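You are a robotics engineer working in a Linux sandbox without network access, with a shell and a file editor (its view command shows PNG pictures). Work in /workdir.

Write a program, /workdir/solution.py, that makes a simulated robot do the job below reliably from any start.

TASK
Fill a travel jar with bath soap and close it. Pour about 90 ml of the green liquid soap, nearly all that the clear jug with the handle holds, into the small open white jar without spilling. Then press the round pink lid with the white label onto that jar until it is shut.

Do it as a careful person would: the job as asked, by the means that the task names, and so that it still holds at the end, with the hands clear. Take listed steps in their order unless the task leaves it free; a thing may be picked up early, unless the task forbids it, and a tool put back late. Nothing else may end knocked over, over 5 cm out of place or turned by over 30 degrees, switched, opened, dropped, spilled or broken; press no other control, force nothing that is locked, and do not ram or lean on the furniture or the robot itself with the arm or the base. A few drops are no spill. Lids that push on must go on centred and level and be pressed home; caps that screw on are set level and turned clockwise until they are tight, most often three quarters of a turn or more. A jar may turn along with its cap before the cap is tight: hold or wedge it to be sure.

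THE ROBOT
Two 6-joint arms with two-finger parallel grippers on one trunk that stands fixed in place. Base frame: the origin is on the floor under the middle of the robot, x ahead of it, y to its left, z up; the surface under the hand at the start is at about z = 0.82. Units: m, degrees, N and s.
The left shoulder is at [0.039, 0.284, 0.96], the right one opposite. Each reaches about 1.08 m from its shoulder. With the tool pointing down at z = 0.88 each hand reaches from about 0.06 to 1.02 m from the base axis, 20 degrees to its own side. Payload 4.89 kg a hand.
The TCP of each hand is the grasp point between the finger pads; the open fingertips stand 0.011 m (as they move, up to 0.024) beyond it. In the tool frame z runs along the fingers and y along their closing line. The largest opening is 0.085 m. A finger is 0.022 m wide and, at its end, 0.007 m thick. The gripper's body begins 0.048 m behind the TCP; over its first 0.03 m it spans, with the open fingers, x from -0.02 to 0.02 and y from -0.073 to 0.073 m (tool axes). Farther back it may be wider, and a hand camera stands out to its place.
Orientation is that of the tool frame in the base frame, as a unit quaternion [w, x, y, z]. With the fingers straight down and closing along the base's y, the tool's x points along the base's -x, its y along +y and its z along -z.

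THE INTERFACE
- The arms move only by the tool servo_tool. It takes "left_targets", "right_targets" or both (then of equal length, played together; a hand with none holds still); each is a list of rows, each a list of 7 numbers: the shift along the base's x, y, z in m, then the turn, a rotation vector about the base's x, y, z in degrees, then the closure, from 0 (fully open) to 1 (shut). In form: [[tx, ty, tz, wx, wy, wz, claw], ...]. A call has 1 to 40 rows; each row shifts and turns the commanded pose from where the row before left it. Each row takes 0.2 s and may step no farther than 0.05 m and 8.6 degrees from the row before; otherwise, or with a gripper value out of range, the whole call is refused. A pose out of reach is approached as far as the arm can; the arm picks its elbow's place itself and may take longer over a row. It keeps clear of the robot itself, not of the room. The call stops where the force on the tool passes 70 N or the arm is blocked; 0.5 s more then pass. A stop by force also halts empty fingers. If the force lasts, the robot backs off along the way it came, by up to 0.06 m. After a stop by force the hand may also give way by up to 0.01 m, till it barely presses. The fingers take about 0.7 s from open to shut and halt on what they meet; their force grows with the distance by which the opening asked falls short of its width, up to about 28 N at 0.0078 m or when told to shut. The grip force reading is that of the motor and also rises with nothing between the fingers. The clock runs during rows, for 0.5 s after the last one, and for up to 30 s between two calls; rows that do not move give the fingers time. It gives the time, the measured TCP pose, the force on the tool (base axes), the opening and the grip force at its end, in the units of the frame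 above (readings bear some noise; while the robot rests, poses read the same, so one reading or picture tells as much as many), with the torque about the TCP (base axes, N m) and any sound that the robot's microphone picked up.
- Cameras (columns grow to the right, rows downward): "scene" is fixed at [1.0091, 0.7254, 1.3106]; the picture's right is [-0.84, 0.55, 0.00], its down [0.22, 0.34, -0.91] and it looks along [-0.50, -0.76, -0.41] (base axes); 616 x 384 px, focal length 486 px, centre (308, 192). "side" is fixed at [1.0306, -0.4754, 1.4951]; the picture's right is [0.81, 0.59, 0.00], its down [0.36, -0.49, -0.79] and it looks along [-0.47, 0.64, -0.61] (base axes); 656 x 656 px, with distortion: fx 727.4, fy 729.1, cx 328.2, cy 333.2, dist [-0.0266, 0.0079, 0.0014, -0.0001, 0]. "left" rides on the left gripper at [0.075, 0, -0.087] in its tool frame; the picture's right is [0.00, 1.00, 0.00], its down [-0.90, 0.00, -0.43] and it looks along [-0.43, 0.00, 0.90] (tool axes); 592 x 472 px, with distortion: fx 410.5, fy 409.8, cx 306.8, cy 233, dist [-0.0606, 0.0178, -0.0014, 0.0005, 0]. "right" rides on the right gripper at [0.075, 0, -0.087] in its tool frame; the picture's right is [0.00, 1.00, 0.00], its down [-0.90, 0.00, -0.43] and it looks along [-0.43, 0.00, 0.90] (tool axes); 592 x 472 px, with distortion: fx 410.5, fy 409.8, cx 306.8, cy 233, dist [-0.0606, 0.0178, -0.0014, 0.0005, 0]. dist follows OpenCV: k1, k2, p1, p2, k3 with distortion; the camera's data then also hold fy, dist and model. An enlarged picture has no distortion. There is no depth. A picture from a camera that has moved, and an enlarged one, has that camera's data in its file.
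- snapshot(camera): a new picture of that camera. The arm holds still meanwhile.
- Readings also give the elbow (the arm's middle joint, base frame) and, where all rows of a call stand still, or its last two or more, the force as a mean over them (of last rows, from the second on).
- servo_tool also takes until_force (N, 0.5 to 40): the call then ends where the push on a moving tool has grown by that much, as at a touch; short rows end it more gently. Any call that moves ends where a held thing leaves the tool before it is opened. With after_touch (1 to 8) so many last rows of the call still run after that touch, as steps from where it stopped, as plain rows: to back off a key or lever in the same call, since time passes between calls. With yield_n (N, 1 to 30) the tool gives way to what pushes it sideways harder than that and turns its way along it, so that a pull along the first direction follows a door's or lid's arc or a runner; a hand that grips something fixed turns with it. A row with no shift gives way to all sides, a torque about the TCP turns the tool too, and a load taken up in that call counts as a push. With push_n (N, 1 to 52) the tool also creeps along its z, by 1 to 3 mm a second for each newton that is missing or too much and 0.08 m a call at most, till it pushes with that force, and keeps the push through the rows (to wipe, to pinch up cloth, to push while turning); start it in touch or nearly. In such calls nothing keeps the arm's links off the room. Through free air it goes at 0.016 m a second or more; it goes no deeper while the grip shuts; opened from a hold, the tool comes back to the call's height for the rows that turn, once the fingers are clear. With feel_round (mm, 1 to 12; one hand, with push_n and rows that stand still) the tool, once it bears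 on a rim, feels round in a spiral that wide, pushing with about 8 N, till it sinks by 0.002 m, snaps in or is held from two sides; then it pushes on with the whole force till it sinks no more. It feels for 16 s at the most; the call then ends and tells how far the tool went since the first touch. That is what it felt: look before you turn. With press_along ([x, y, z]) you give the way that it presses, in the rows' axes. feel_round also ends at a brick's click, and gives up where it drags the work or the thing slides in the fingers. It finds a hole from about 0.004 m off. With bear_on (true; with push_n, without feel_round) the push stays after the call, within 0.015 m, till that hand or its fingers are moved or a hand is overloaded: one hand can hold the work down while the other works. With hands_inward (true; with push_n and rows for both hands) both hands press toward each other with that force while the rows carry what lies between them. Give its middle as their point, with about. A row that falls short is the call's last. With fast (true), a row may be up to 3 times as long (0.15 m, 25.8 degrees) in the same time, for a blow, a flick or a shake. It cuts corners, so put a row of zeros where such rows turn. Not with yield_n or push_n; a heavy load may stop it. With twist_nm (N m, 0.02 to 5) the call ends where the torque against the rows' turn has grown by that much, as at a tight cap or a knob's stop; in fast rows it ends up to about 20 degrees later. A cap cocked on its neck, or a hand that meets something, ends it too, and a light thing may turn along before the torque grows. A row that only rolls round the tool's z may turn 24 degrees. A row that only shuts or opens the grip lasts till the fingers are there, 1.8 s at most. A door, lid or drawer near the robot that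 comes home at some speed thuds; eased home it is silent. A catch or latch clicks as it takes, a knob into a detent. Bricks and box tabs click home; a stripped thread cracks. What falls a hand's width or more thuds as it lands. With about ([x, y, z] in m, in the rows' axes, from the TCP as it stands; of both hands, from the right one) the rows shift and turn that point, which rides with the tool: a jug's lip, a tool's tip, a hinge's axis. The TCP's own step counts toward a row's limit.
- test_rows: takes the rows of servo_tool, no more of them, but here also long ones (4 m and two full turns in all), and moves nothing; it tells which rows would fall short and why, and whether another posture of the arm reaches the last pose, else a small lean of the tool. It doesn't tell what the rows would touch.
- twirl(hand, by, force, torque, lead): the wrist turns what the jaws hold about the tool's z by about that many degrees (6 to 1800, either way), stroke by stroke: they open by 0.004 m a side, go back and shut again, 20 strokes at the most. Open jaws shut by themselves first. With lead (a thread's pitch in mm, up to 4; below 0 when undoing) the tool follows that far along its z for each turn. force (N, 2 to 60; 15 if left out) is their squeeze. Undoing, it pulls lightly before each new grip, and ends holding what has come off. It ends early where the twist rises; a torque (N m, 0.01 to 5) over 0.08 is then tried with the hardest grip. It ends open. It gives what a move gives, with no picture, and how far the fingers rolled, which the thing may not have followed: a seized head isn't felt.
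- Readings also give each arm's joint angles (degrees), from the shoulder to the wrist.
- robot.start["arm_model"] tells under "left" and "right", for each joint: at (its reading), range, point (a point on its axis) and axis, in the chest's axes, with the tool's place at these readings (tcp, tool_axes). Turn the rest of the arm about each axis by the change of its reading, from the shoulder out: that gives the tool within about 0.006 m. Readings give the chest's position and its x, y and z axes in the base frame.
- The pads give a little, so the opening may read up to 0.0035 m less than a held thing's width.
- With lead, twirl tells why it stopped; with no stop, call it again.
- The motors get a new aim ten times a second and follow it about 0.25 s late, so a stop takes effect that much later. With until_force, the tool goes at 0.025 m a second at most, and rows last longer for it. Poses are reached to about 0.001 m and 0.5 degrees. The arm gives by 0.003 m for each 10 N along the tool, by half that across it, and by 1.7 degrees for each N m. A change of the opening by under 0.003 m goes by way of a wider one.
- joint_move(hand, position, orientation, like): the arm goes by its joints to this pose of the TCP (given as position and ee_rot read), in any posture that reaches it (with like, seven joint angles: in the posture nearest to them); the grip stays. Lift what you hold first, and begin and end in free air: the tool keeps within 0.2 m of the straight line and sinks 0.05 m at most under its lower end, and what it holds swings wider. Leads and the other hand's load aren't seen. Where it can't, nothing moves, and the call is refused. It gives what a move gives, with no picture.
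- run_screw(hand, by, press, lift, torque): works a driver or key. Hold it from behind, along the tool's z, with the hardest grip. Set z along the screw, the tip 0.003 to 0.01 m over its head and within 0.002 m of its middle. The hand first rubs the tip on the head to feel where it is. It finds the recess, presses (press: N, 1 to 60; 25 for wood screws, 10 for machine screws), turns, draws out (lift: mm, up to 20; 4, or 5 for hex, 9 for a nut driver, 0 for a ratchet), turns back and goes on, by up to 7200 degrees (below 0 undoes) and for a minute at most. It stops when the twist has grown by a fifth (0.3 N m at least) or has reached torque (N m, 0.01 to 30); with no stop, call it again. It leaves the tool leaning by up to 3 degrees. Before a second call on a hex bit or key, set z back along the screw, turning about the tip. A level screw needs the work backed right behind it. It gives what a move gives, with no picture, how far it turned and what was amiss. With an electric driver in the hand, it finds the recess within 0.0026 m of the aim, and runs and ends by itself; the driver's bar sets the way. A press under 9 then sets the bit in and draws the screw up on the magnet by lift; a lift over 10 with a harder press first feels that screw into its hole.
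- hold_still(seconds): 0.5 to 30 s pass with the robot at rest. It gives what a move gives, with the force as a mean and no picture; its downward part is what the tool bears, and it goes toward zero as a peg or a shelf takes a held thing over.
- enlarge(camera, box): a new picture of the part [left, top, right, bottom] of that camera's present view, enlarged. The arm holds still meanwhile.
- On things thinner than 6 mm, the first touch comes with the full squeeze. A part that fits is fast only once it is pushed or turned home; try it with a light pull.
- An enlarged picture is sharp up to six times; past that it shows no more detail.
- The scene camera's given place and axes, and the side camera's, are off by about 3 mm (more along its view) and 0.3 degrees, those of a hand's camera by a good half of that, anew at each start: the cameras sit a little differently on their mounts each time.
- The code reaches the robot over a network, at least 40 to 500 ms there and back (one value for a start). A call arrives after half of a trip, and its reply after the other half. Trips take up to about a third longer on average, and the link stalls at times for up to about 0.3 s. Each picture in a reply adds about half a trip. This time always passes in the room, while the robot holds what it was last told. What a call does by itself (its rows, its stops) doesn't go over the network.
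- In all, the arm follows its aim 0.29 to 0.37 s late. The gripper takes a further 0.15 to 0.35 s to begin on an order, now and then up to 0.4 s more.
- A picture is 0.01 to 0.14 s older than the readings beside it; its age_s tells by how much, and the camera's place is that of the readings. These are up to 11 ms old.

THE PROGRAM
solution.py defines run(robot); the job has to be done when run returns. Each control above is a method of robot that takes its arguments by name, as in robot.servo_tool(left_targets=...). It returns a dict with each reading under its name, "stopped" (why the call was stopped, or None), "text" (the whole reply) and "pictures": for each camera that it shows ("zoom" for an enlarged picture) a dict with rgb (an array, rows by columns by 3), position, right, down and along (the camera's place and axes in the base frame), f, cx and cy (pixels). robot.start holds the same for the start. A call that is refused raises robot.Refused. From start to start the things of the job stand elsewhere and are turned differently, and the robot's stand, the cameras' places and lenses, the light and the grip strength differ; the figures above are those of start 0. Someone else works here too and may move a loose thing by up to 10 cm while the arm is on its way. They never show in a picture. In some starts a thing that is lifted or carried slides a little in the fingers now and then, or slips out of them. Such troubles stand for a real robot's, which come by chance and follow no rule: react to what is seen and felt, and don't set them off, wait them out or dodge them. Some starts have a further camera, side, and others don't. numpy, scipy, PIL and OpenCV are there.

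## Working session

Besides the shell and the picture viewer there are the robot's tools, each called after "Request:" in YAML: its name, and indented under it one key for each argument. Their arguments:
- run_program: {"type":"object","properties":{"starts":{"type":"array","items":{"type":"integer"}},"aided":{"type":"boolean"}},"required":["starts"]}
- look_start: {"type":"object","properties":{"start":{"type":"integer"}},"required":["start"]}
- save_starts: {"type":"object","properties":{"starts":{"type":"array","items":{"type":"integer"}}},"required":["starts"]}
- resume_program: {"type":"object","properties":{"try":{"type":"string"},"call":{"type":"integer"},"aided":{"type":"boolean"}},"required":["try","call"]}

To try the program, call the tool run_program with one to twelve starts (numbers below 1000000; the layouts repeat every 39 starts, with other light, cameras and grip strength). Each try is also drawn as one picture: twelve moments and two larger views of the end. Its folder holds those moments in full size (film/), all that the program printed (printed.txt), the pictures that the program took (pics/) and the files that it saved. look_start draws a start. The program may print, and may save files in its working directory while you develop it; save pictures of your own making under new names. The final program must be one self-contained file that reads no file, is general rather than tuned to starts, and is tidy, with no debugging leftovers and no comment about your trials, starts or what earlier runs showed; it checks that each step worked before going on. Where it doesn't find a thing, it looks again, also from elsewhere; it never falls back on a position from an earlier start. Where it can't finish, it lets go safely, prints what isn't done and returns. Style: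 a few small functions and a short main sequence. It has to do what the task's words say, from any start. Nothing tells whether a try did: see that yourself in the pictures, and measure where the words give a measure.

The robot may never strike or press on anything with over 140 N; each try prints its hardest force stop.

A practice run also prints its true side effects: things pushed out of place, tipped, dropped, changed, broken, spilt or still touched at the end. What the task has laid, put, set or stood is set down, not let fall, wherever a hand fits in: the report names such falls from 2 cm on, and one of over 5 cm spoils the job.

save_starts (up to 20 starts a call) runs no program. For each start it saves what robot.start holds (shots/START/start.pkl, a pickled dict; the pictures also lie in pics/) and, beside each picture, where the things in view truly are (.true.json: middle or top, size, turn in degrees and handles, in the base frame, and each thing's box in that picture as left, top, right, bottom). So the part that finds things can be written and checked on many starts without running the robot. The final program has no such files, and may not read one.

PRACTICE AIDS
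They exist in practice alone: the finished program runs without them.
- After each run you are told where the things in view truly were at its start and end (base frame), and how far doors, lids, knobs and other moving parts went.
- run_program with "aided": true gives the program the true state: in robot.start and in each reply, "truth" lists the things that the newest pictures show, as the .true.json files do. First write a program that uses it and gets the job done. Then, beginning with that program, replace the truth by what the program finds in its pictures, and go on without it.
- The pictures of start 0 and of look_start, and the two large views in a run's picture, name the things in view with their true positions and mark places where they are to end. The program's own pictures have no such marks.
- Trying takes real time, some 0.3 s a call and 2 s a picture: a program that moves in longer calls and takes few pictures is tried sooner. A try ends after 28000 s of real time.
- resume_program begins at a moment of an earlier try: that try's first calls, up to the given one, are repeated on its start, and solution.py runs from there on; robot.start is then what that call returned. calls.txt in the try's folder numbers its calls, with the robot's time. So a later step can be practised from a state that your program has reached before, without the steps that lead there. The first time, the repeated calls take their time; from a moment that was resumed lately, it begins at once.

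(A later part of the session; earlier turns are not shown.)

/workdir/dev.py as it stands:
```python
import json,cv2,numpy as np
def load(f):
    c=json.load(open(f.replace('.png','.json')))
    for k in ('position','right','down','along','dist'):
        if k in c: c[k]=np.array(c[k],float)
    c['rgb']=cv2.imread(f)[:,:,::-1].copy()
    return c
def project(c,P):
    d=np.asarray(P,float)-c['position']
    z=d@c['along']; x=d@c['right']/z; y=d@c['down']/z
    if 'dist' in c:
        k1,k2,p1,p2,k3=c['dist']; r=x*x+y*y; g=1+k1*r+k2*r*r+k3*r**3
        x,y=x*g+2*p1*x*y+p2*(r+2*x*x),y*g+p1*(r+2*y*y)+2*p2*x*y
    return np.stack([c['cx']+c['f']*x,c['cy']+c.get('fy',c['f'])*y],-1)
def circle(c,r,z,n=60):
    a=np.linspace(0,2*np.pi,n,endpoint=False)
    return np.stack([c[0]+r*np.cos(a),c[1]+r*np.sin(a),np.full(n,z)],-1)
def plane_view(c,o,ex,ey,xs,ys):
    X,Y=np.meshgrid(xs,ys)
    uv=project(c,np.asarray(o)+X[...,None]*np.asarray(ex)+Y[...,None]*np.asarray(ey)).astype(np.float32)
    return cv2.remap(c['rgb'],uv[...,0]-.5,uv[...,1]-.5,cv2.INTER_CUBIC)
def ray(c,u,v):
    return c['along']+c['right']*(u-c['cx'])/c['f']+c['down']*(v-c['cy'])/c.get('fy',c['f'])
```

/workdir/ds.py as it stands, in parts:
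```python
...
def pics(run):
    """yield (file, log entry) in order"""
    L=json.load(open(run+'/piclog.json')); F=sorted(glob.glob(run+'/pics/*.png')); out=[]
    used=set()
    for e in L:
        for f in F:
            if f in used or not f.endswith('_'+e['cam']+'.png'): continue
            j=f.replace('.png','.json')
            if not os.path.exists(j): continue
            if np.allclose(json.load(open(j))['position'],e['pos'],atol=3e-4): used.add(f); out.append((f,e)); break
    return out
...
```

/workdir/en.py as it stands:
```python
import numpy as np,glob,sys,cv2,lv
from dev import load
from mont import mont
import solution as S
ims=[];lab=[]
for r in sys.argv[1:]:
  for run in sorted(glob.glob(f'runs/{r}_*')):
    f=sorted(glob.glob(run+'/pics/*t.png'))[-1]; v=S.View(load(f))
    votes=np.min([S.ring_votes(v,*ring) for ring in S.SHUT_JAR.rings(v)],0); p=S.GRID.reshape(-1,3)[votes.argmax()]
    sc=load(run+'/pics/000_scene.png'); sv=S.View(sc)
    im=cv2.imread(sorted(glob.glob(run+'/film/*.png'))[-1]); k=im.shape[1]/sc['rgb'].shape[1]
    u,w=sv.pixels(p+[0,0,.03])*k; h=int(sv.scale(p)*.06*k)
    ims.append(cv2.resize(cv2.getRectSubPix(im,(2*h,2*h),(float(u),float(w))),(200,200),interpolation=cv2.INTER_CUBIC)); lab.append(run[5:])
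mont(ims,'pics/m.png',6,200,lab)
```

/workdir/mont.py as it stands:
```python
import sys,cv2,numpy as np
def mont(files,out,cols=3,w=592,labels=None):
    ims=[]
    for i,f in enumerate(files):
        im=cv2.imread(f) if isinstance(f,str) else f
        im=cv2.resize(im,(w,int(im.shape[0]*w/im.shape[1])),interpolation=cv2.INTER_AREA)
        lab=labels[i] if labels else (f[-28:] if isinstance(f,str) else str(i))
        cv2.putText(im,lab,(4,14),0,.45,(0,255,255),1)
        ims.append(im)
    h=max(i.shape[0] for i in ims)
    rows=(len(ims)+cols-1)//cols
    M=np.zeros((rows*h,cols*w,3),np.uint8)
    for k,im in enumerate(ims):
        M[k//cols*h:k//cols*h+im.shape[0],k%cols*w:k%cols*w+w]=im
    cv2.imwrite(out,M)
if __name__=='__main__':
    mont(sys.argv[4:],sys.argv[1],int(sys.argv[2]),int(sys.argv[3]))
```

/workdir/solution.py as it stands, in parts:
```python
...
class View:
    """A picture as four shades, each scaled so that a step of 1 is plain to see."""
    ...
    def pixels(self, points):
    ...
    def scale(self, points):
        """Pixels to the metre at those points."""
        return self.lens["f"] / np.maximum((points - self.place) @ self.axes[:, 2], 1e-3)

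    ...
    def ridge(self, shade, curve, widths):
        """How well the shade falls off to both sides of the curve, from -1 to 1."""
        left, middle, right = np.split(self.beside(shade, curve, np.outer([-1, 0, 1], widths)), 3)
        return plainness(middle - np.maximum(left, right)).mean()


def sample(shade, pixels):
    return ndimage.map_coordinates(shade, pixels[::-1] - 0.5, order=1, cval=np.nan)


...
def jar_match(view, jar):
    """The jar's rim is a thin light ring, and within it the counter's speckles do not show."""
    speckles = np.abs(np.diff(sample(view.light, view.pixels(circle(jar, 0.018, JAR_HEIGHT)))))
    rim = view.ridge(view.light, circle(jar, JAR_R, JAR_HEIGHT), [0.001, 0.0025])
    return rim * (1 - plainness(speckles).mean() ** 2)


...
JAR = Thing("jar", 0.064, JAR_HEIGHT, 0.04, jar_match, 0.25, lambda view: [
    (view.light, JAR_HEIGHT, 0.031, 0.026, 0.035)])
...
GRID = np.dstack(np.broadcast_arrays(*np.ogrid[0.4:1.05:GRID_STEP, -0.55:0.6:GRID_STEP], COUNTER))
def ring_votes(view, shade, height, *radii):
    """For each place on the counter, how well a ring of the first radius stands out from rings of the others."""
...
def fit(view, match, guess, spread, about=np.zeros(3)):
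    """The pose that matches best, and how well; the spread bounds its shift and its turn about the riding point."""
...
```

View /workdir/pics/m.png

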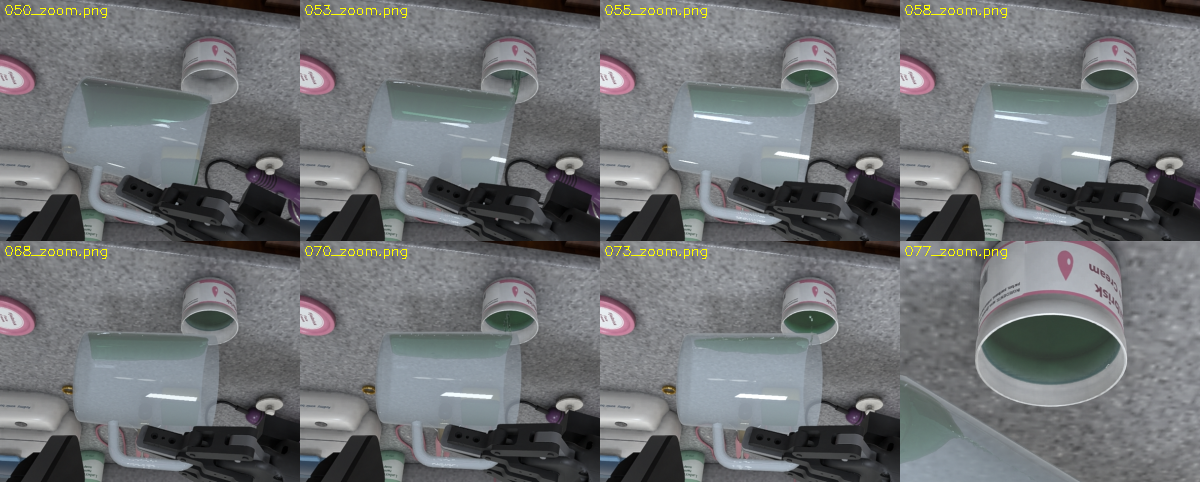

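Request:
run_program:
  starts: [11718,15619,19520,23421,27325,31227,35129,39031,42934,46835,50736,54637]

```text
start 11718: the program ran to its end; ended at 185 s after 94 calls; force stops 0; side effects: none; picture: runs/024_start11718/film.png
truly, at the start (base frame, m): water jug middle [0.627, 0.179, 0.883], turned 50.0 degrees; face cream jar middle [0.643, -0.013, 0.845], turned -127.0 degrees; lid middle [0.65, -0.23, 0.825], turned 0.0 degrees; gold ring middle [0.84, -0.18, 0.823], turned 0.0 degrees; jewelry cleaner start key middle [0.89, -0.258, 0.87], slid to -0.0 (shut 0.0, open 0.002)
truly, at the end (base frame, m): water jug middle [0.625, 0.177, 0.883], turned 50.0 degrees; face cream jar middle [0.643, -0.014, 0.845], turned -127.0 degrees; hand towel middle [0.28, -0.716, 1.06], its own corners [[0.469, -0.705, 0.871], [0.093, -0.711, 0.874], [0.095, -0.735, 0.902], [0.454, -0.732, 0.905]], 5% lying open
truly, parts that move: jewelry cleaner start key slides from 0 (shut) to 2 (open) mm: -0 at the start, -0 to -0 on the way, -0 at the end; hair dryer switch slides from 0 (shut) to 12 (open) mm: -0 at the start, -0 to -0 on the way, -0 at the end; curling iron clamp turns from 0 (shut) to 18 (open) degrees: -0 at the start, -0 to -0 on the way, -0 at the end; makeup drawer slides from 0 (shut) to 370 (open) mm: 0 at the start, 0 to 0 on the way, 0 at the end; jewelry cleaner lid turns from 0 (shut) to 105 (open) degrees: -0 at the start, -0 to -0 on the way, -0 at the end; hair drawer slides from 0 (shut) to 370 (open) mm: 0 at the start, 0 to 0 on the way, 0 at the end; curling iron switch slides from 0 (shut) to 12 (open) mm: 0 at the start, 0 to 0 on the way, 0 at the end
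The jar holds about 91 ml.
The jar is filled and shut.

start 15619: the program ran to its end; ended at 137 s after 88 calls; force stops 0; side effects: none; picture: runs/024_start15619/film.png
truly, at the start (base frame, m): water jug middle [0.63, 0.176, 0.883], turned 94.0 degrees; face cream jar middle [0.659, -0.005, 0.845], turned -169.0 degrees; lid middle [0.7, -0.18, 0.825], turned 0.0 degrees
truly, at the end (base frame, m): water jug middle [0.632, 0.176, 0.883], turned 94.0 degrees; face cream jar middle [0.658, -0.006, 0.845], turned -169.0 degrees; hand towel middle [0.33, -0.666, 1.06], its own corners [[0.519, -0.655, 0.871], [0.143, -0.661, 0.874], [0.145, -0.685, 0.902], [0.504, -0.682, 0.905]], 5% lying open
truly, parts that move: hair dryer switch slides from 0 (shut) to 12 (open) mm: -0 at the start, -0 to -0 on the way, -0 at the end; curling iron clamp turns from 0 (shut) to 18 (open) degrees: -0 at the start, -0 to -0 on the way, -0 at the end; makeup drawer slides from 0 (shut) to 370 (open) mm: 0 at the start, 0 to 0 on the way, 0 at the end; jewelry cleaner start key slides from 0 (shut) to 2 (open) mm: -0 at the start, -0 to -0 on the way, -0 at the end; jewelry cleaner lid turns from 0 (shut) to 105 (open) degrees: -0 at the start, -0 to -0 on the way, -0 at the end; hair drawer slides from 0 (shut) to 370 (open) mm: 0 at the start, 0 to 0 on the way, 0 at the end; curling iron switch slides from 0 (shut) to 12 (open) mm: 0 at the start, 0 to 0 on the way, 0 at the end
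The jar holds about 89 ml.
The jar is filled and shut.

start 19520: the program ran to its end; ended at 155 s after 87 calls; force stops 0; side effects: none; picture: runs/024_start19520/film.png
truly, at the start (base frame, m): water jug middle [0.603, 0.226, 0.883], turned 163.0 degrees; face cream jar middle [0.693, -0.05, 0.845], turned -92.0 degrees; lid middle [0.65, -0.18, 0.825], turned 0.0 degrees; sink stopper middle [0.82, 0.215, 0.835], turned 0.0 degrees
truly, at the end (base frame, m): water jug middle [0.606, 0.225, 0.883], turned 163.0 degrees; face cream jar middle [0.693, -0.05, 0.845], turned -92.0 degrees; hand towel middle [0.28, -0.666, 1.06], its own corners [[0.469, -0.655, 0.871], [0.093, -0.661, 0.874], [0.095, -0.685, 0.902], [0.454, -0.682, 0.905]], 5% lying open
truly, parts that move: jewelry cleaner start key slides from 0 (shut) to 2 (open) mm: -0 at the start, -0 to -0 on the way, -0 at the end; hair dryer switch slides from 0 (shut) to 12 (open) mm: -0 at the start, -0 to -0 on the way, -0 at the end; curling iron clamp turns from 0 (shut) to 18 (open) degrees: -0 at the start, -0 to -0 on the way, -0 at the end; jewelry cleaner lid turns from 0 (shut) to 105 (open) degrees: -0 at the start, -0 to -0 on the way, -0 at the end; hair drawer slides from 0 (shut) to 370 (open) mm: 0 at the start, 0 to 0 on the way, 0 at the end; curling iron switch slides from 0 (shut) to 12 (open) mm: 0 at the start, 0 to 0 on the way, 0 at the end; makeup drawer slides from 0 (shut) to 370 (open) mm: 0 at the start, 0 to 0 on the way, 0 at the end
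The jar holds about 90 ml.
The jar is filled and shut.

start 23421: the program ran to its end; ended at 173 s after 110 calls; force stops 0; side effects: none; picture: runs/024_start23421/film.png
truly, at the start (base frame, m): water jug middle [0.687, -0.026, 0.883], turned 151.0 degrees; face cream jar middle [0.801, 0.106, 0.845], turned -92.0 degrees
truly, at the end (base frame, m): water jug middle [0.689, -0.023, 0.883], turned 151.0 degrees; face cream jar middle [0.801, 0.105, 0.845], turned -92.0 degrees; hand towel middle [0.38, -0.666, 1.06], its own corners [[0.569, -0.655, 0.871], [0.193, -0.661, 0.874], [0.195, -0.685, 0.902], [0.554, -0.682, 0.905]], 5% lying open
truly, parts that move: jewelry cleaner start key slides from 0 (shut) to 2 (open) mm: -0 at the start, -0 to -0 on the way, -0 at the end; curling iron clamp turns from 0 (shut) to 18 (open) degrees: -0 at the start, -0 to -0 on the way, -0 at the end; jewelry cleaner lid turns from 0 (shut) to 105 (open) degrees: -0 at the start, -0 to -0 on the way, -0 at the end; hair drawer slides from 0 (shut) to 370 (open) mm: 0 at the start, 0 to 0 on the way, 0 at the end; hair dryer switch slides from 0 (shut) to 12 (open) mm: -0 at the start, -0 to -0 on the way, -0 at the end; curling iron switch slides from 0 (shut) to 12 (open) mm: 0 at the start, 0 to 0 on the way, 0 at the end; makeup drawer slides from 0 (shut) to 370 (open) mm: 0 at the start, 0 to 0 on the way, 0 at the end
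The jar holds about 91 ml.
The jar is filled and shut.

start 27325: the program ran to its end; ended at 173 s after 89 calls; force stops 0; side effects: none; picture: runs/024_start27325/film.png
truly, at the start (base frame, m): water jug middle [0.626, 0.171, 0.883], turned 41.0 degrees; face cream jar middle [0.692, -0.073, 0.845], turned 86.0 degrees; lid middle [0.65, -0.18, 0.825], turned 0.0 degrees; sink stopper middle [0.82, 0.215, 0.835], turned 0.0 degrees; gold ring middle [0.84, -0.13, 0.823], turned 0.0 degrees
truly, at the end (base frame, m): water jug middle [0.626, 0.173, 0.883], turned 42.0 degrees; face cream jar middle [0.693, -0.073, 0.845], turned 86.0 degrees; hand towel middle [0.28, -0.666, 1.06], its own corners [[0.469, -0.655, 0.871], [0.093, -0.661, 0.874], [0.095, -0.685, 0.902], [0.454, -0.682, 0.905]], 5% lying open
truly, parts that move: jewelry cleaner start key slides from 0 (shut) to 2 (open) mm: -0 at the start, -0 to -0 on the way, -0 at the end; hair dryer switch slides from 0 (shut) to 12 (open) mm: -0 at the start, -0 to -0 on the way, -0 at the end; curling iron clamp turns from 0 (shut) to 18 (open) degrees: -0 at the start, -0 to -0 on the way, -0 at the end; jewelry cleaner lid turns from 0 (shut) to 105 (open) degrees: -0 at the start, -0 to -0 on the way, -0 at the end; hair drawer slides from 0 (shut) to 370 (open) mm: 0 at the start, 0 to 0 on the way, 0 at the end; curling iron switch slides from 0 (shut) to 12 (open) mm: 0 at the start, 0 to 0 on the way, 0 at the end; makeup drawer slides from 0 (shut) to 370 (open) mm: 0 at the start, 0 to 0 on the way, 0 at the end
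The jar holds about 90 ml.
The jar is filled and shut.

start 31227: the program ran to its end; ended at 309 s after 176 calls; force stops 0; side effects: none; picture: runs/024_start31227/film.png
truly, at the start (base frame, m): water jug middle [0.647, 0.011, 0.883], turned 132.0 degrees; face cream jar middle [0.675, -0.137, 0.845], turned -170.0 degrees; lid middle [0.7, -0.23, 0.825], turned 0.0 degrees
truly, at the end (base frame, m): water jug middle [0.649, 0.011, 0.883], turned 132.0 degrees; face cream jar middle [0.673, -0.14, 0.845], turned -172.0 degrees; hand towel middle [0.33, -0.716, 1.06], its own corners [[0.519, -0.705, 0.871], [0.143, -0.711, 0.874], [0.145, -0.735, 0.902], [0.504, -0.732, 0.905]], 5% lying open; lid middle [0.673, -0.14, 0.868], turned 0.0 degrees
truly, parts that move: hair dryer switch slides from 0 (shut) to 12 (open) mm: -0 at the start, -0 to -0 on the way, -0 at the end; curling iron clamp turns from 0 (shut) to 18 (open) degrees: -0 at the start, -0 to -0 on the way, -0 at the end; jewelry cleaner start key slides from 0 (shut) to 2 (open) mm: -0 at the start, -0 to -0 on the way, -0 at the end; hair drawer slides from 0 (shut) to 370 (open) mm: 0 at the start, 0 to 0 on the way, 0 at the end; jewelry cleaner lid turns from 0 (shut) to 105 (open) degrees: -0 at the start, -0 to -0 on the way, -0 at the end; makeup drawer slides from 0 (shut) to 370 (open) mm: 0 at the start, 0 to 0 on the way, 0 at the end; curling iron switch slides from 0 (shut) to 12 (open) mm: 0 at the start, 0 to 0 on the way, 0 at the end
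Trying again, as the jar is no longer where it was.
Trying again, as the jug has slipped in the fingers.
The jar holds about 92 ml.
The jar is filled and shut.

start 35129: the program ran to its end; ended at 145 s after 88 calls; force stops 0; side effects: none; picture: runs/024_start35129/film.png
truly, at the start (base frame, m): water jug middle [0.647, 0.042, 0.883], turned 6.0 degrees; face cream jar middle [0.819, -0.144, 0.845], turned 86.0 degrees; lid middle [0.7, -0.23, 0.825], turned 0.0 degrees; sink stopper middle [0.87, 0.165, 0.835], turned 0.0 degrees
truly, at the end (base frame, m): water jug middle [0.647, 0.041, 0.883], turned 6.0 degrees; face cream jar middle [0.818, -0.144, 0.845], turned 85.0 degrees; hand towel middle [0.33, -0.716, 1.06], its own corners [[0.519, -0.705, 0.871], [0.143, -0.711, 0.874], [0.145, -0.735, 0.902], [0.504, -0.732, 0.905]], 5% lying open
truly, parts that move: hair dryer switch slides from 0 (shut) to 12 (open) mm: -0 at the start, -0 to -0 on the way, -0 at the end; curling iron clamp turns from 0 (shut) to 18 (open) degrees: -0 at the start, -0 to -0 on the way, -0 at the end; jewelry cleaner start key slides from 0 (shut) to 2 (open) mm: -0 at the start, -0 to -0 on the way, -0 at the end; jewelry cleaner lid turns from 0 (shut) to 105 (open) degrees: -0 at the start, -0 to -0 on the way, -0 at the end; hair drawer slides from 0 (shut) to 370 (open) mm: 0 at the start, 0 to 0 on the way, 0 at the end; curling iron switch slides from 0 (shut) to 12 (open) mm: 0 at the start, 0 to 0 on the way, 0 at the end
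The jar holds about 92 ml.
The jar is filled and shut.

start 39031: the program ran to its end; ended at 371 s after 169 calls; force stops 0; side effects: none; picture: runs/024_start39031/film.png
truly, at the start (base frame, m): water jug middle [0.727, 0.295, 0.883], turned -87.0 degrees; face cream jar middle [0.789, 0.088, 0.845], turned -23.0 degrees
truly, at the end (base frame, m): water jug middle [0.724, 0.296, 0.883], turned -87.0 degrees; face cream jar middle [0.788, 0.087, 0.845], turned -23.0 degrees; hand towel middle [0.38, -0.666, 1.06], its own corners [[0.569, -0.655, 0.871], [0.193, -0.661, 0.874], [0.195, -0.685, 0.902], [0.554, -0.682, 0.905]], 5% lying open
truly, parts that move: hair dryer switch slides from 0 (shut) to 12 (open) mm: -0 at the start, -0 to -0 on the way, -0 at the end; makeup drawer slides from 0 (shut) to 370 (open) mm: 0 at the start, 0 to 0 on the way, 0 at the end; curling iron clamp turns from 0 (shut) to 18 (open) degrees: -0 at the start, -0 to -0 on the way, -0 at the end; washcloth drawer slides from 0 (shut) to 370 (open) mm: -0 at the start, -0 to -0 on the way, -0 at the end; jewelry cleaner start key slides from 0 (shut) to 2 (open) mm: -0 at the start, -0 to -0 on the way, -0 at the end; jewelry cleaner lid turns from 0 (shut) to 105 (open) degrees: -0 at the start, -0 to -0 on the way, -0 at the end; curling iron switch slides from 0 (shut) to 12 (open) mm: 0 at the start, 0 to 0 on the way, 0 at the end; glass cleaner trigger turns from 0 (shut) to 20 (open) degrees: -0 at the start, -0 to -0 on the way, -0 at the end
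Trying again, as the jug has slipped in the fingers.
Trying again, as the jug has slipped in the fingers.
The jar holds about 89 ml.
The jar is filled and shut.

start 42934: the program ran to its end; ended at 205 s after 120 calls; force stops 0; side effects: none; picture: runs/024_start42934/film.png
truly, at the start (base frame, m): water jug middle [0.706, 0.27, 0.883], turned 69.0 degrees; face cream jar middle [0.656, -0.172, 0.845], turned 19.0 degrees; hand towel middle [0.38, -0.666, 1.06], its own corners [[0.569, -0.655, 0.871], [0.193, -0.661, 0.874], [0.195, -0.685, 0.902], [0.554, -0.682, 0.905]], 5% lying open
truly, at the end (base frame, m): water jug middle [0.71, 0.271, 0.883], turned 69.0 degrees; face cream jar middle [0.655, -0.172, 0.845], turned 18.0 degrees; hand towel middle [0.38, -0.666, 1.06], its own corners [[0.569, -0.655, 0.871], [0.193, -0.661, 0.874], [0.195, -0.685, 0.902], [0.554, -0.682, 0.905]], 5% lying open; lid middle [0.655, -0.172, 0.868], turned 0.0 degrees
truly, parts that move: hair dryer switch slides from 0 (shut) to 12 (open) mm: -0 at the start, -0 to -0 on the way, -0 at the end; makeup drawer slides from 0 (shut) to 370 (open) mm: 0 at the start, 0 to 0 on the way, 0 at the end; curling iron clamp turns from 0 (shut) to 18 (open) degrees: -0 at the start, -0 to -0 on the way, -0 at the end; jewelry cleaner start key slides from 0 (shut) to 2 (open) mm: -0 at the start, -0 to -0 on the way, -0 at the end; hair drawer slides from 0 (shut) to 370 (open) mm: 0 at the start, 0 to 0 on the way, 0 at the end; jewelry cleaner lid turns from 0 (shut) to 105 (open) degrees: -0 at the start, -0 to -0 on the way, -0 at the end; curling iron switch slides from 0 (shut) to 12 (open) mm: 0 at the start, 0 to 0 on the way, 0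 at the end
Trying again, as the jug has slipped in the fingers.
The jar holds about 92 ml.
The jar is filled and shut.

start 46835: the program ran to its end; ended at 150 s after 90 calls; force stops 0; side effects: none; picture: runs/024_start46835/film.png
truly, at the start (base frame, m): water jug middle [0.606, 0.38, 0.883], turned 70.0 degrees; face cream jar middle [0.675, 0.064, 0.845], turned -1.0 degrees; lid middle [0.65, -0.13, 0.825], turned 0.0 degrees; jewelry cleaner start key middle [0.89, -0.158, 0.87], slid to -0.0 (shut 0.0, open 0.002); gold ring middle [0.84, -0.08, 0.823], turned 0.0 degrees; silver bangle middle [0.85, -0.32, 0.824], turned 0.0 degrees
truly, at the end (base frame, m): water jug middle [0.606, 0.381, 0.883], turned 70.0 degrees; face cream jar middle [0.676, 0.062, 0.845], turned -1.0 degrees; hand towel middle [0.28, -0.616, 1.06], its own corners [[0.469, -0.605, 0.871], [0.093, -0.611, 0.874], [0.095, -0.635, 0.902], [0.454, -0.632, 0.905]], 5% lying open
truly, parts that move: jewelry cleaner start key slides from 0 (shut) to 2 (open) mm: -0 at the start, -0 to -0 on the way, -0 at the end; hair dryer switch slides from 0 (shut) to 12 (open) mm: -0 at the start, -0 to -0 on the way, -0 at the end; makeup drawer slides from 0 (shut) to 370 (open) mm: 0 at the start, 0 to 0 on the way, 0 at the end; curling iron clamp turns from 0 (shut) to 18 (open) degrees: -0 at the start, -0 to -0 on the way, -0 at the end; jewelry cleaner lid turns from 0 (shut) to 105 (open) degrees: -0 at the start, -0 to -0 on the way, -0 at the end; curling iron switch slides from 0 (shut) to 12 (open) mm: 0 at the start, 0 to 0 on the way, 0 at the end; hair drawer slides from 0 (shut) to 370 (open) mm: 0 at the start, 0 to 0 on the way, 0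 at the end
The jar holds about 92 ml.
The jar is filled and shut.

start 50736: the program ran to its end; ended at 165 s after 88 calls; force stops 0; side effects: none; picture: runs/024_start50736/film.png
truly, at the start (base frame, m): water jug middle [0.684, 0.125, 0.883], turned 152.0 degrees; face cream jar middle [0.861, -0.084, 0.845], turned -7.0 degrees; lid middle [0.75, -0.23, 0.825], turned 0.0 degrees; hand towel middle [0.38, -0.716, 1.06], its own corners [[0.569, -0.705, 0.871], [0.193, -0.711, 0.874], [0.195, -0.735, 0.902], [0.554, -0.732, 0.905]], 5% lying open; silver bangle middle [0.95, -0.42, 0.824], turned 0.0 degrees; jewelry cleaner start key middle [0.99, -0.258, 0.87], slid to -0.0 (shut 0.0, open 0.002)
truly, at the end (base frame, m): water jug middle [0.684, 0.12, 0.883], turned 151.0 degrees; face cream jar middle [0.862, -0.084, 0.845], turned -7.0 degrees; hand towel middle [0.38, -0.716, 1.06], its own corners [[0.569, -0.705, 0.871], [0.193, -0.711, 0.874], [0.195, -0.735, 0.902], [0.554, -0.732, 0.905]], 5% lying open
truly, parts that move: jewelry cleaner start key slides from 0 (shut) to 2 (open) mm: -0 at the start, -0 to -0 on the way, -0 at the end; hair dryer switch slides from 0 (shut) to 12 (open) mm: -0 at the start, -0 to -0 on the way, -0 at the end; curling iron clamp turns from 0 (shut) to 18 (open) degrees: -0 at the start, -0 to -0 on the way, -0 at the end; makeup drawer slides from 0 (shut) to 370 (open) mm: 0 at the start, 0 to 0 on the way, 0 at the end; jewelry cleaner lid turns from 0 (shut) to 105 (open) degrees: -0 at the start, -0 to -0 on the way, -0 at the end; curling iron switch slides from 0 (shut) to 12 (open) mm: 0 at the start, 0 to 0 on the way, 0 at the end; hair drawer slides from 0 (shut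) to 370 (open) mm: 0 at the start, 0 to 0 on the way, 0 at the end
The jar holds about 92 ml.
The jar is filled and shut.

start 54637: the program ran to its end; ended at 285 s after 166 calls; force stops 0; side effects: none; picture: runs/024_start54637/film.png
truly, at the start (base frame, m): water jug middle [0.675, 0.103, 0.883], turned -154.0 degrees; face cream jar middle [0.735, -0.069, 0.845], turned -135.0 degrees; lid middle [0.7, -0.18, 0.825], turned 0.0 degrees; sink stopper middle [0.87, 0.215, 0.835], turned 0.0 degrees
truly, at the end (base frame, m): water jug middle [0.673, 0.103, 0.883], turned -155.0 degrees; face cream jar middle [0.733, -0.069, 0.845], turned -135.0 degrees; hand towel middle [0.33, -0.666, 1.06], its own corners [[0.519, -0.655, 0.871], [0.143, -0.661, 0.874], [0.145, -0.685, 0.902], [0.504, -0.682, 0.905]], 5% lying open
truly, parts that move: hair dryer switch slides from 0 (shut) to 12 (open) mm: -0 at the start, -0 to -0 on the way, -0 at the end; curling iron clamp turns from 0 (shut) to 18 (open) degrees: -0 at the start, -0 to -0 on the way, -0 at the end; jewelry cleaner start key slides from 0 (shut) to 2 (open) mm: -0 at the start, -0 to -0 on the way, -0 at the end; jewelry cleaner lid turns from 0 (shut) to 105 (open) degrees: -0 at the start, -0 to -0 on the way, -0 at the end; hair drawer slides from 0 (shut) to 370 (open) mm: 0 at the start, 0 to 0 on the way, 0 at the end; curling iron switch slides from 0 (shut) to 12 (open) mm: 0 at the start, 0 to 0 on the way, 0 at the end; makeup drawer slides from 0 (shut) to 370 (open) mm: 0 at the start, 0 to 0 on the way, 0 at the end
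Trying again, as the jug has slipped in the fingers.
Trying again, as the jug has slipped in the fingers.
Trying again, as the jug has slipped in the fingers.
The jar holds about 91 ml.
The jar is filled and shut.
```

```bash
cd /workdir && ls runs/024_start31227/pics | grep png | head -26 | tr '\n' ' '; python en.py 024; cp pics/m.png pics/ends24.png; cat > t23.py <<'E'
import numpy as np,glob,sys,cv2
from dev import load
import solution as S
from scipy import ndimage
def lookouts(run):
    for f in sorted(glob.glob(run+'/pics/*t.png'))[2:]:
        p=load(f)
        if p['position'][2]>1.07 and -0.75<p['along'][2]: yield f,p
if __name__=='__main__':
  for run in sorted(glob.glob('runs/02[1-4]_*')):
    out=[]
    for f,p in lookouts(run):
        v=S.View(p); votes=np.min([S.ring_votes(v,*r) for r in S.JAR.rings(v)],0)
        pk=(votes==ndimage.maximum_filter(votes,21))&(votes>0.05); o=np.argsort(-votes[pk])[:2]
        out.append((f.split('/')[-1][:3],[f'{a:.2f}' for a in votes[pk][o]],S.GRID[pk][o[0]][:2].round(3).tolist()))
    print(run[5:],*out)
E
python t23.py | sed "s/[',]//g"
```

```text
000_left.png 000_right.png 000_scene.png 000_side.png 003_right.png 004_zoom.png 005_zoom.png 010_left.png 014_right.png 015_zoom.png 019_left.png 020_zoom.png 024_left.png 025_zoom.png 026_zoom.png 030_left.png 033_left.png 040_right.png 041_zoom.png 056_right.png 057_zoom.png 058_zoom.png 062_left.png 066_right.png 067_zoom.png 071_left.png 021_start27 (027 [0.81 0.13] [0.672 -0.138])
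021_start28 (031 [0.74 0.15] [0.782 -0.022])
021_start29 (032 [0.70 0.12] [0.816 -0.144])
021_start30 (101 [0.64 0.13] [0.616 -0.027])
021_start31 (035 [0.67 0.12] [0.787 0.09])
021_start32 (030 [0.71 0.16] [0.639 0.077])
021_start33 (030 [0.68 0.15] [0.796 -0.046])
021_start34 (031 [0.50 0.11] [0.652 -0.174])
021_start35 (032 [0.53 0.10] [0.675 0.066])
021_start36 (030 [0.50 0.14] [0.859 -0.085])
021_start37 (035 [0.73 0.17] [0.738 -0.069])
021_start38 (031 [0.70 0.12] [0.676 -0.013])
022_start30 (035 [0.69 0.14] [0.616 -0.027])
022_start32 (030 [0.70 0.15] [0.637 0.077])
022_start41 (027 [0.54 0.11] [0.885 -0.262])
022_start43 (031 [0.67 0.15] [0.77 -0.027])
022_start45 (030 [0.72 0.13] [0.645 0.06])
022_start46 (101 [0.60 0.13] [0.769 0.178])
022_start54 (032 [0.44 0.13] [0.796 0.082])
022_start55 (038 [0.72 0.14] [0.796 0.042])
022_start61 (030 [0.68 0.11] [0.552 0.018])
022_start62 (031 [0.67 0.12] [0.596 0.167])
022_start63 (031 [0.69 0.13] [0.794 -0.078])
022_start65 (067 [0.55 0.15] [0.732 0.107])
023_start1446 (030 [0.69 0.18] [0.618 -0.012])
023_start2033 (030 [0.58 0.11] [0.787 0.014])
023_start2777 (055 [0.73 0.12] [0.688 0.002])
023_start3519 (032 [0.69 0.15] [0.574 0.116])
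023_start429 (031 [0.77 0.15] [0.746 -0.034])
023_start4417 (025 [0.51 0.15] [0.739 -0.016])
023_start5471 (030 [0.57 0.13] [0.681 0.053])
023_start6681 (030 [0.76 0.19] [0.655 -0.055])
023_start7774 (031 [0.41 0.15] [0.739 0.009])
023_start898 (065 [0.67 0.18] [0.738 -0.049])
023_start8984 (072 [0.70 0.14] [0.744 -0.015])
023_start9923 (074 [0.62 0.18] [0.64 0.149])
024_start11718 (032 [0.61 0.15] [0.648 -0.015])
024_start15619 (032 [0.64 0.20] [0.66 -0.006])
024_start19520 (030 [0.72 0.16] [0.688 -0.051])
024_start23421 (027 [0.71 0.19] [0.8 0.108])
024_start27325 (033 [0.72 0.15] [0.694 -0.072])
024_start31227 (040 [0.78 0.12] [0.672 -0.138]) (135 [0.76 0.16] [0.672 -0.138])
024_start35129 (032 [0.76 0.13] [0.818 -0.144])
024_start39031 (108 [0.68 0.11] [0.786 0.089])
024_start42934 (067 [0.55 0.15] [0.657 -0.171])
024_start46835 (031 [0.61 0.11] [0.67 0.064])
024_start50736 (031 [0.52 0.13] [0.86 -0.084])
024_start54637 (127 [0.72 0.14] [0.732 -0.07])
```

View /workdir/pics/ends24.png

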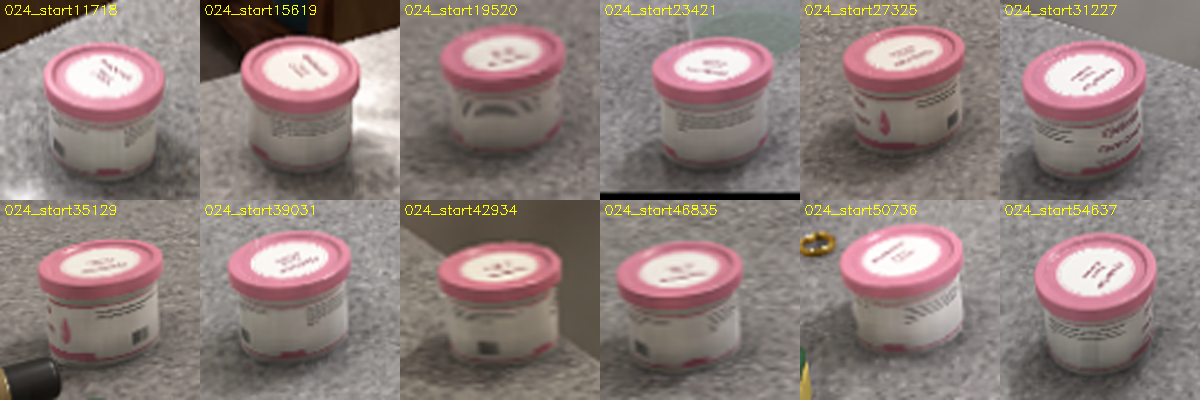

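```bash
cd /workdir && cat > t24.py <<'E'
import numpy as np,glob,sys,cv2,pickle
from dev import load
import solution as S
from scipy import ndimage
D=[]
for run in sorted(glob.glob('runs/02[1-4]_*')):
    F=sorted(glob.glob(run+'/pics/*.png')); look=None
    for f in F:
        if f.split('/')[-1].startswith('000'): continue
        if not f.endswith('zoom.png'): look=f; peaks=None; k=0; continue
        k+=1
        if k>4: continue
        if peaks is None:
            v=S.View(load(look)); votes=np.min([S.ring_votes(v,*r) for r in S.JAR.rings(v)],0)
            pk=(votes==ndimage.maximum_filter(votes,21))&(votes>0.25); peaks=list(zip(S.GRID[pk],votes[pk]))
        p=load(f); z=S.View(p); h,w=p['rgb'].shape[:2]
        for i,(place,vo) in enumerate(peaks):
            top=place+S.JAR_HEIGHT*S.UP
            if np.linalg.norm(z.pixels(top)-[w/2,h/2])<0.04*w and abs(max(w,h)/2/z.scale(top)-0.0448)<0.003:
                pose,q=S.fit(z,S.jar_match,np.array([*place,0,0]),[.004,.004,0,0,0])
                rim=z.ridge(z.light,S.circle(pose,S.JAR_R,S.JAR_HEIGHT),[0.001,0.0025])
                D.append((f,place,vo,q,rim,z.scale(top))); peaks.pop(i); break
pickle.dump(D,open('pics/jarfits.pkl','wb'))
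print(len(D),np.percentile([d[3] for d in D],[5,10,25,50,75]).round(2))
for d in sorted(D,key=lambda d:d[3])[:22]: print(d[0][5:].replace('/pics',''),d[1][:2].round(3),*(f'{x:.2f}' for x in d[2:5]),int(d[5]))
E
python t24.py
```

```text
Traceback (most recent call last):
  File "/workdir/t24.py", line 24, in <module>
    print(len(D),np.percentile([d[3] for d in D],[5,10,25,50,75]).round(2))
                 ~~~~~~~~~~~~~^^^^^^^^^^^^^^^^^^^^^^^^^^^^^^^^^^^
IndexError: index -1 is out of bounds for axis 0 with size 0
```

```bash
cd /workdir && sed -i 's/abs(max(w,h)\/2\/z.scale(top)-0.0448)<0.003/0.038<min(w,h)\/2\/z.scale(top)<0.06/; s/<0.04\*w/<0.1*w/' t24.py && python t24.py 2>&1 | tail -24; cd runs/024_start31227/pics; python ../../../mont.py ../../../pics/m.png 4 300 004_zoom.png 005_zoom.png 015_zoom.png 041_zoom.png; cat 041_zoom.json | tr -d ' \n'
```

```text
200 [-0.26 -0.18  0.74  0.9   0.92]
024_start54637/172_zoom.png [ 0.69  -0.183] 0.26 -0.28 -0.30 5129
024_start15619/078_zoom.png [ 0.691 -0.181] 0.32 -0.28 -0.31 5081
022_start55/091_zoom.png [ 0.734 -0.181] 0.29 -0.28 -0.30 5106
022_start43/081_zoom.png [ 0.688 -0.183] 0.37 -0.28 -0.30 5153
021_start34/085_zoom.png [ 0.734 -0.183] 0.27 -0.28 -0.29 5101
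022_start63/081_zoom.png [ 0.691 -0.183] 0.35 -0.27 -0.29 5112
021_start37/090_zoom.png [ 0.694 -0.181] 0.28 -0.27 -0.28 5084
021_start33/083_zoom.png [ 0.738 -0.183] 0.28 -0.26 -0.27 5093
023_start3519/093_zoom.png [ 0.645 -0.134] 0.28 -0.26 -0.29 5052
022_start45/083_zoom.png [ 0.692 -0.184] 0.39 -0.26 -0.26 5118
023_start6681/083_zoom.png [ 0.738 -0.228] 0.35 -0.26 -0.27 5111
023_start9923/045_zoom.png [ 0.691 -0.136] 0.56 -0.25 -0.27 5291
023_start9923/124_zoom.png [ 0.691 -0.136] 0.47 -0.25 -0.27 5114
023_start9923/004_zoom.png [ 0.691 -0.136] 0.48 -0.25 -0.27 5253
023_start4417/078_zoom.png [ 0.646 -0.228] 0.26 -0.24 -0.25 5063
024_start46835/080_zoom.png [ 0.643 -0.134] 0.28 -0.22 -0.23 5029
024_start50736/080_zoom.png [ 0.738 -0.228] 0.33 -0.21 -0.21 5149
021_start36/085_zoom.png [ 0.738 -0.229] 0.30 -0.21 -0.21 5064
024_start23421/080_zoom.png [ 0.738 -0.18 ] 0.36 -0.20 -0.20 5100
022_start61/081_zoom.png [ 0.643 -0.181] 0.38 -0.19 -0.19 5013
021_start31/086_zoom.png [ 0.738 -0.18 ] 0.33 -0.18 -0.18 5084
024_start39031/156_zoom.png [ 0.736 -0.18 ] 0.41 -0.14 -0.14 5119
{"position":[0.3475,-0.1939,1.1251],"right":[-0.1761,0.9844,-0.0001],"down":[0.5021,0.0898,0.8601],"along":[0.8466,0.1514,-0.5102],"f":2185.6,"cx":302.9,"cy":518.8,"age_s":0.084}
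```

View /workdir/pics/m.png

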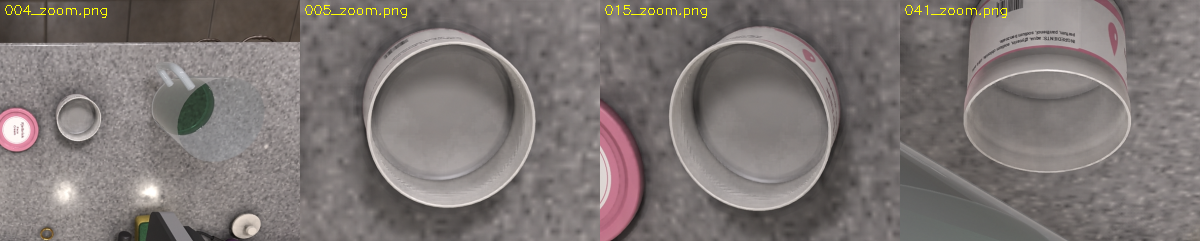

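```bash
cd /workdir && cat > t25.py <<'E'
import numpy as np,pickle
from dev import load
import solution as S
D=pickle.load(open('pics/jarfits.pkl','rb')); G=[]
g=np.arange(-.004,.00401,.0004)
for f,place,vo,q,rim,sc in D:
    if q>0.7: G.append((f,place,q)); continue
    z=S.View(load(f))
    if z.lens['rgb'].shape[0]/2/sc>0.048 and q<0: continue
    M=np.array([[S.jar_match(z,np.array([*(place+[a,b,0]),0,0])) for a in g] for b in g]); i=np.unravel_index(M.argmax(),M.shape)
    if M.max()>0.3: G.append((f,place,M.max()))
    if M.max()>0.1: print(f[5:].replace('/pics',''),f'votes {vo:.2f} fit {q:.2f} rim {rim:.2f} grid {M.max():.2f} at',(g[[i[1],i[0]]]*1e3).round(1))
pickle.dump(G,open('pics/jargood.pkl','wb')); print(len(G))
print([(d[0][-12:],round(d[3],2)) for d in D if '31227' in d[0]])
E
python t25.py
```

```text
023_start898/066_zoom.png votes 0.67 fit 0.67 rim 0.72 grid 0.48 at [2.4 0. ]
024_start27325/004_zoom.png votes 0.74 fit 0.25 rim 0.28 grid 0.20 at [ 0.8 -0.4]
024_start27325/084_zoom.png votes 0.92 fit 0.30 rim 0.32 grid 0.27 at [1.2 0.8]
024_start31227/005_zoom.png votes 0.94 fit 0.25 rim 0.27 grid 0.22 at [1.6 0.8]
024_start31227/015_zoom.png votes 0.92 fit 0.25 rim 0.26 grid 0.24 at [ 1.2 -0.4]
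024_start31227/041_zoom.png votes 0.78 fit 0.35 rim 0.38 grid 0.32 at [0.8 0. ]
024_start31227/058_zoom.png votes 0.93 fit 0.28 rim 0.29 grid 0.26 at [ 1.6 -0.4]
024_start31227/067_zoom.png votes 0.90 fit 0.24 rim 0.25 grid 0.23 at [ 1.2 -0.8]
024_start31227/103_zoom.png votes 0.90 fit 0.24 rim 0.26 grid 0.20 at [1.2 0.4]
024_start31227/111_zoom.png votes 0.92 fit 0.24 rim 0.25 grid 0.22 at [ 1.6 -0.8]
024_start31227/136_zoom.png votes 0.76 fit 0.43 rim 0.46 grid 0.38 at [ 1.6 -0.8]
024_start31227/182_zoom.png votes 0.99 fit 0.26 rim 0.27 grid 0.24 at [0.8 0.4]
024_start42934/068_zoom.png votes 0.55 fit 0.66 rim 0.71 grid 0.65 at [ 2.4 -0.8]
155
[('005_zoom.png', np.float64(0.25)), ('015_zoom.png', np.float64(0.25)), ('020_zoom.png', np.float64(0.87)), ('041_zoom.png', np.float64(0.35)), ('058_zoom.png', np.float64(0.28)), ('067_zoom.png', np.float64(0.24)), ('072_zoom.png', np.float64(0.87)), ('103_zoom.png', np.float64(0.24)), ('111_zoom.png', np.float64(0.24)), ('116_zoom.png', np.float64(0.87)), ('136_zoom.png', np.float64(0.43)), ('182_zoom.png', np.float64(0.26))]
```

```bash
cd /workdir && cat > t26.py <<'E'
import numpy as np,pickle
from dev import load
import solution as S
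np.set_printoptions(linewidth=200,suppress=True)
D=pickle.load(open('pics/jarfits.pkl','rb'))
for f,place,vo,q,rim,sc in D:
    if not any(k in f for k in ('31227/pics/005','31227/pics/020','31227/pics/041','27325/pics/004','27325/pics/084','start898/pics/066','start429/pics/004')): continue
    p=load(f); z=S.View(p); pose,q=S.fit(z,S.jar_match,np.array([*place,0,0]),[.004,.004,0,0,0])
    r=np.arange(.029,.0341,.0001); prof=np.array([S.sample(z.light,z.pixels(S.circle(pose,x,S.JAR_HEIGHT))) for x in r])
    rr=r[np.nan_to_num(prof).argmax(0)]*1e3; A=np.stack([np.ones(90),np.cos(S.AROUND),np.sin(S.AROUND),np.cos(2*S.AROUND),np.sin(2*S.AROUND)],1)
    print(f[9:].replace('/pics',''),p['rgb'].shape[:2],p['f'],p.get('fy'),f'q {q:.2f} radius,c1,s1,c2,s2',np.linalg.lstsq(A,rr,rcond=None)[0].round(2),'dist',np.linalg.norm(pose[:3]+.049*S.UP-z.place).round(3))
E
python t26.py; for s in 31227 27325 11718; do python -c "
import json;d=json.load(open('runs/024_start$s/pics/000_right.json'));print({k:d[k] for k in d if k in('f','fy','cx','cy','dist','model')})"; done
```

```text
start429/004_zoom.png (476, 592) 2644.1 None q 0.89 radius,c1,s1,c2,s2 [31.18  0.13  0.17 -0.01  0.02] dist 0.528
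start898/066_zoom.png (476, 592) 2183.4 None q 0.67 radius,c1,s1,c2,s2 [30.93  0.16 -0.01 -0.09 -0.03] dist 0.418
start27325/004_zoom.png (476, 592) 2512.3 None q 0.25 radius,c1,s1,c2,s2 [30.89  0.15  0.81  0.02  0.02] dist 0.5
start27325/084_zoom.png (476, 592) 2512.3 None q 0.30 radius,c1,s1,c2,s2 [30.89  0.06  0.71  0.01  0.04] dist 0.499
start31227/005_zoom.png (476, 592) 2518.0 None q 0.25 radius,c1,s1,c2,s2 [30.89  0.66  0.26  0.02  0.02] dist 0.486
start31227/020_zoom.png (476, 592) 2213.9 None q 0.87 radius,c1,s1,c2,s2 [31.21 -0.09  0.02  0.03 -0.02] dist 0.559
start31227/041_zoom.png (476, 592) 2185.6 None q 0.35 radius,c1,s1,c2,s2 [30.79  0.42 -0.26 -0.05 -0.03] dist 0.418
{'f': 410.5, 'cx': 306.8, 'cy': 233.0, 'fy': 409.8, 'dist': [-0.0606, 0.0178, -0.0014, 0.0005, 0], 'model': 'radial'}
{'f': 410.5, 'cx': 306.8, 'cy': 233.0, 'fy': 409.8, 'dist': [-0.0606, 0.0178, -0.0014, 0.0005, 0], 'model': 'radial'}
{'f': 410.5, 'cx': 306.8, 'cy': 233.0, 'fy': 409.8, 'dist': [-0.0606, 0.0178, -0.0014, 0.0005, 0], 'model': 'radial'}
```

```bash
cd /workdir && cat > t27.py <<'E'
import numpy as np,pickle
from dev import load
import solution as S
np.set_printoptions(linewidth=200,suppress=True)
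G=pickle.load(open('pics/jargood.pkl','rb')); E=np.arange(-.015,.031,.005); Q=[]
for f,place,q in G:
    z=S.View(load(f)); top=place+S.JAR_HEIGHT*S.UP
    Q.append([S.fit(z,S.jar_match,np.array([*(place+e*(top-z.place)),0,0]),[.004,.004,0,0,0])[1] for e in E])
Q=np.array(Q); np.save('pics/Q.npy',Q)
print(E); print('best counts',np.bincount(Q.argmax(1),minlength=len(E))); print('min',Q.min(0).round(2)); print('median',np.median(Q,0).round(2))
for idx in ([3],[4],[2,4,6],[1,4,7]): print(E[idx],np.sort(Q[:,idx].max(1))[:8].round(2))
E
time python t27.py
```

```text
[-0.015 -0.01  -0.005  0.     0.005  0.01   0.015  0.02   0.025  0.03 ]
best counts [ 1  3 15 36 51 42  4  2  1  0]
min [0.08 0.13 0.26 0.35 0.32 0.25 0.18 0.19 0.21 0.19]
median [0.29 0.65 0.88 0.91 0.91 0.9  0.87 0.5  0.33 0.31]
[0.] [0.35 0.43 0.66 0.67 0.7  0.76 0.77 0.78]
[0.005] [0.32 0.46 0.71 0.73 0.75 0.75 0.78 0.79]
[-0.005  0.005  0.015] [0.69 0.71 0.75 0.78 0.8  0.8  0.82 0.83]
[-0.01   0.005  0.02 ] [0.7  0.71 0.75 0.78 0.8  0.8  0.82 0.83]
real	4m54.862s
user	4m48.329s
sys	0m0.347s
```

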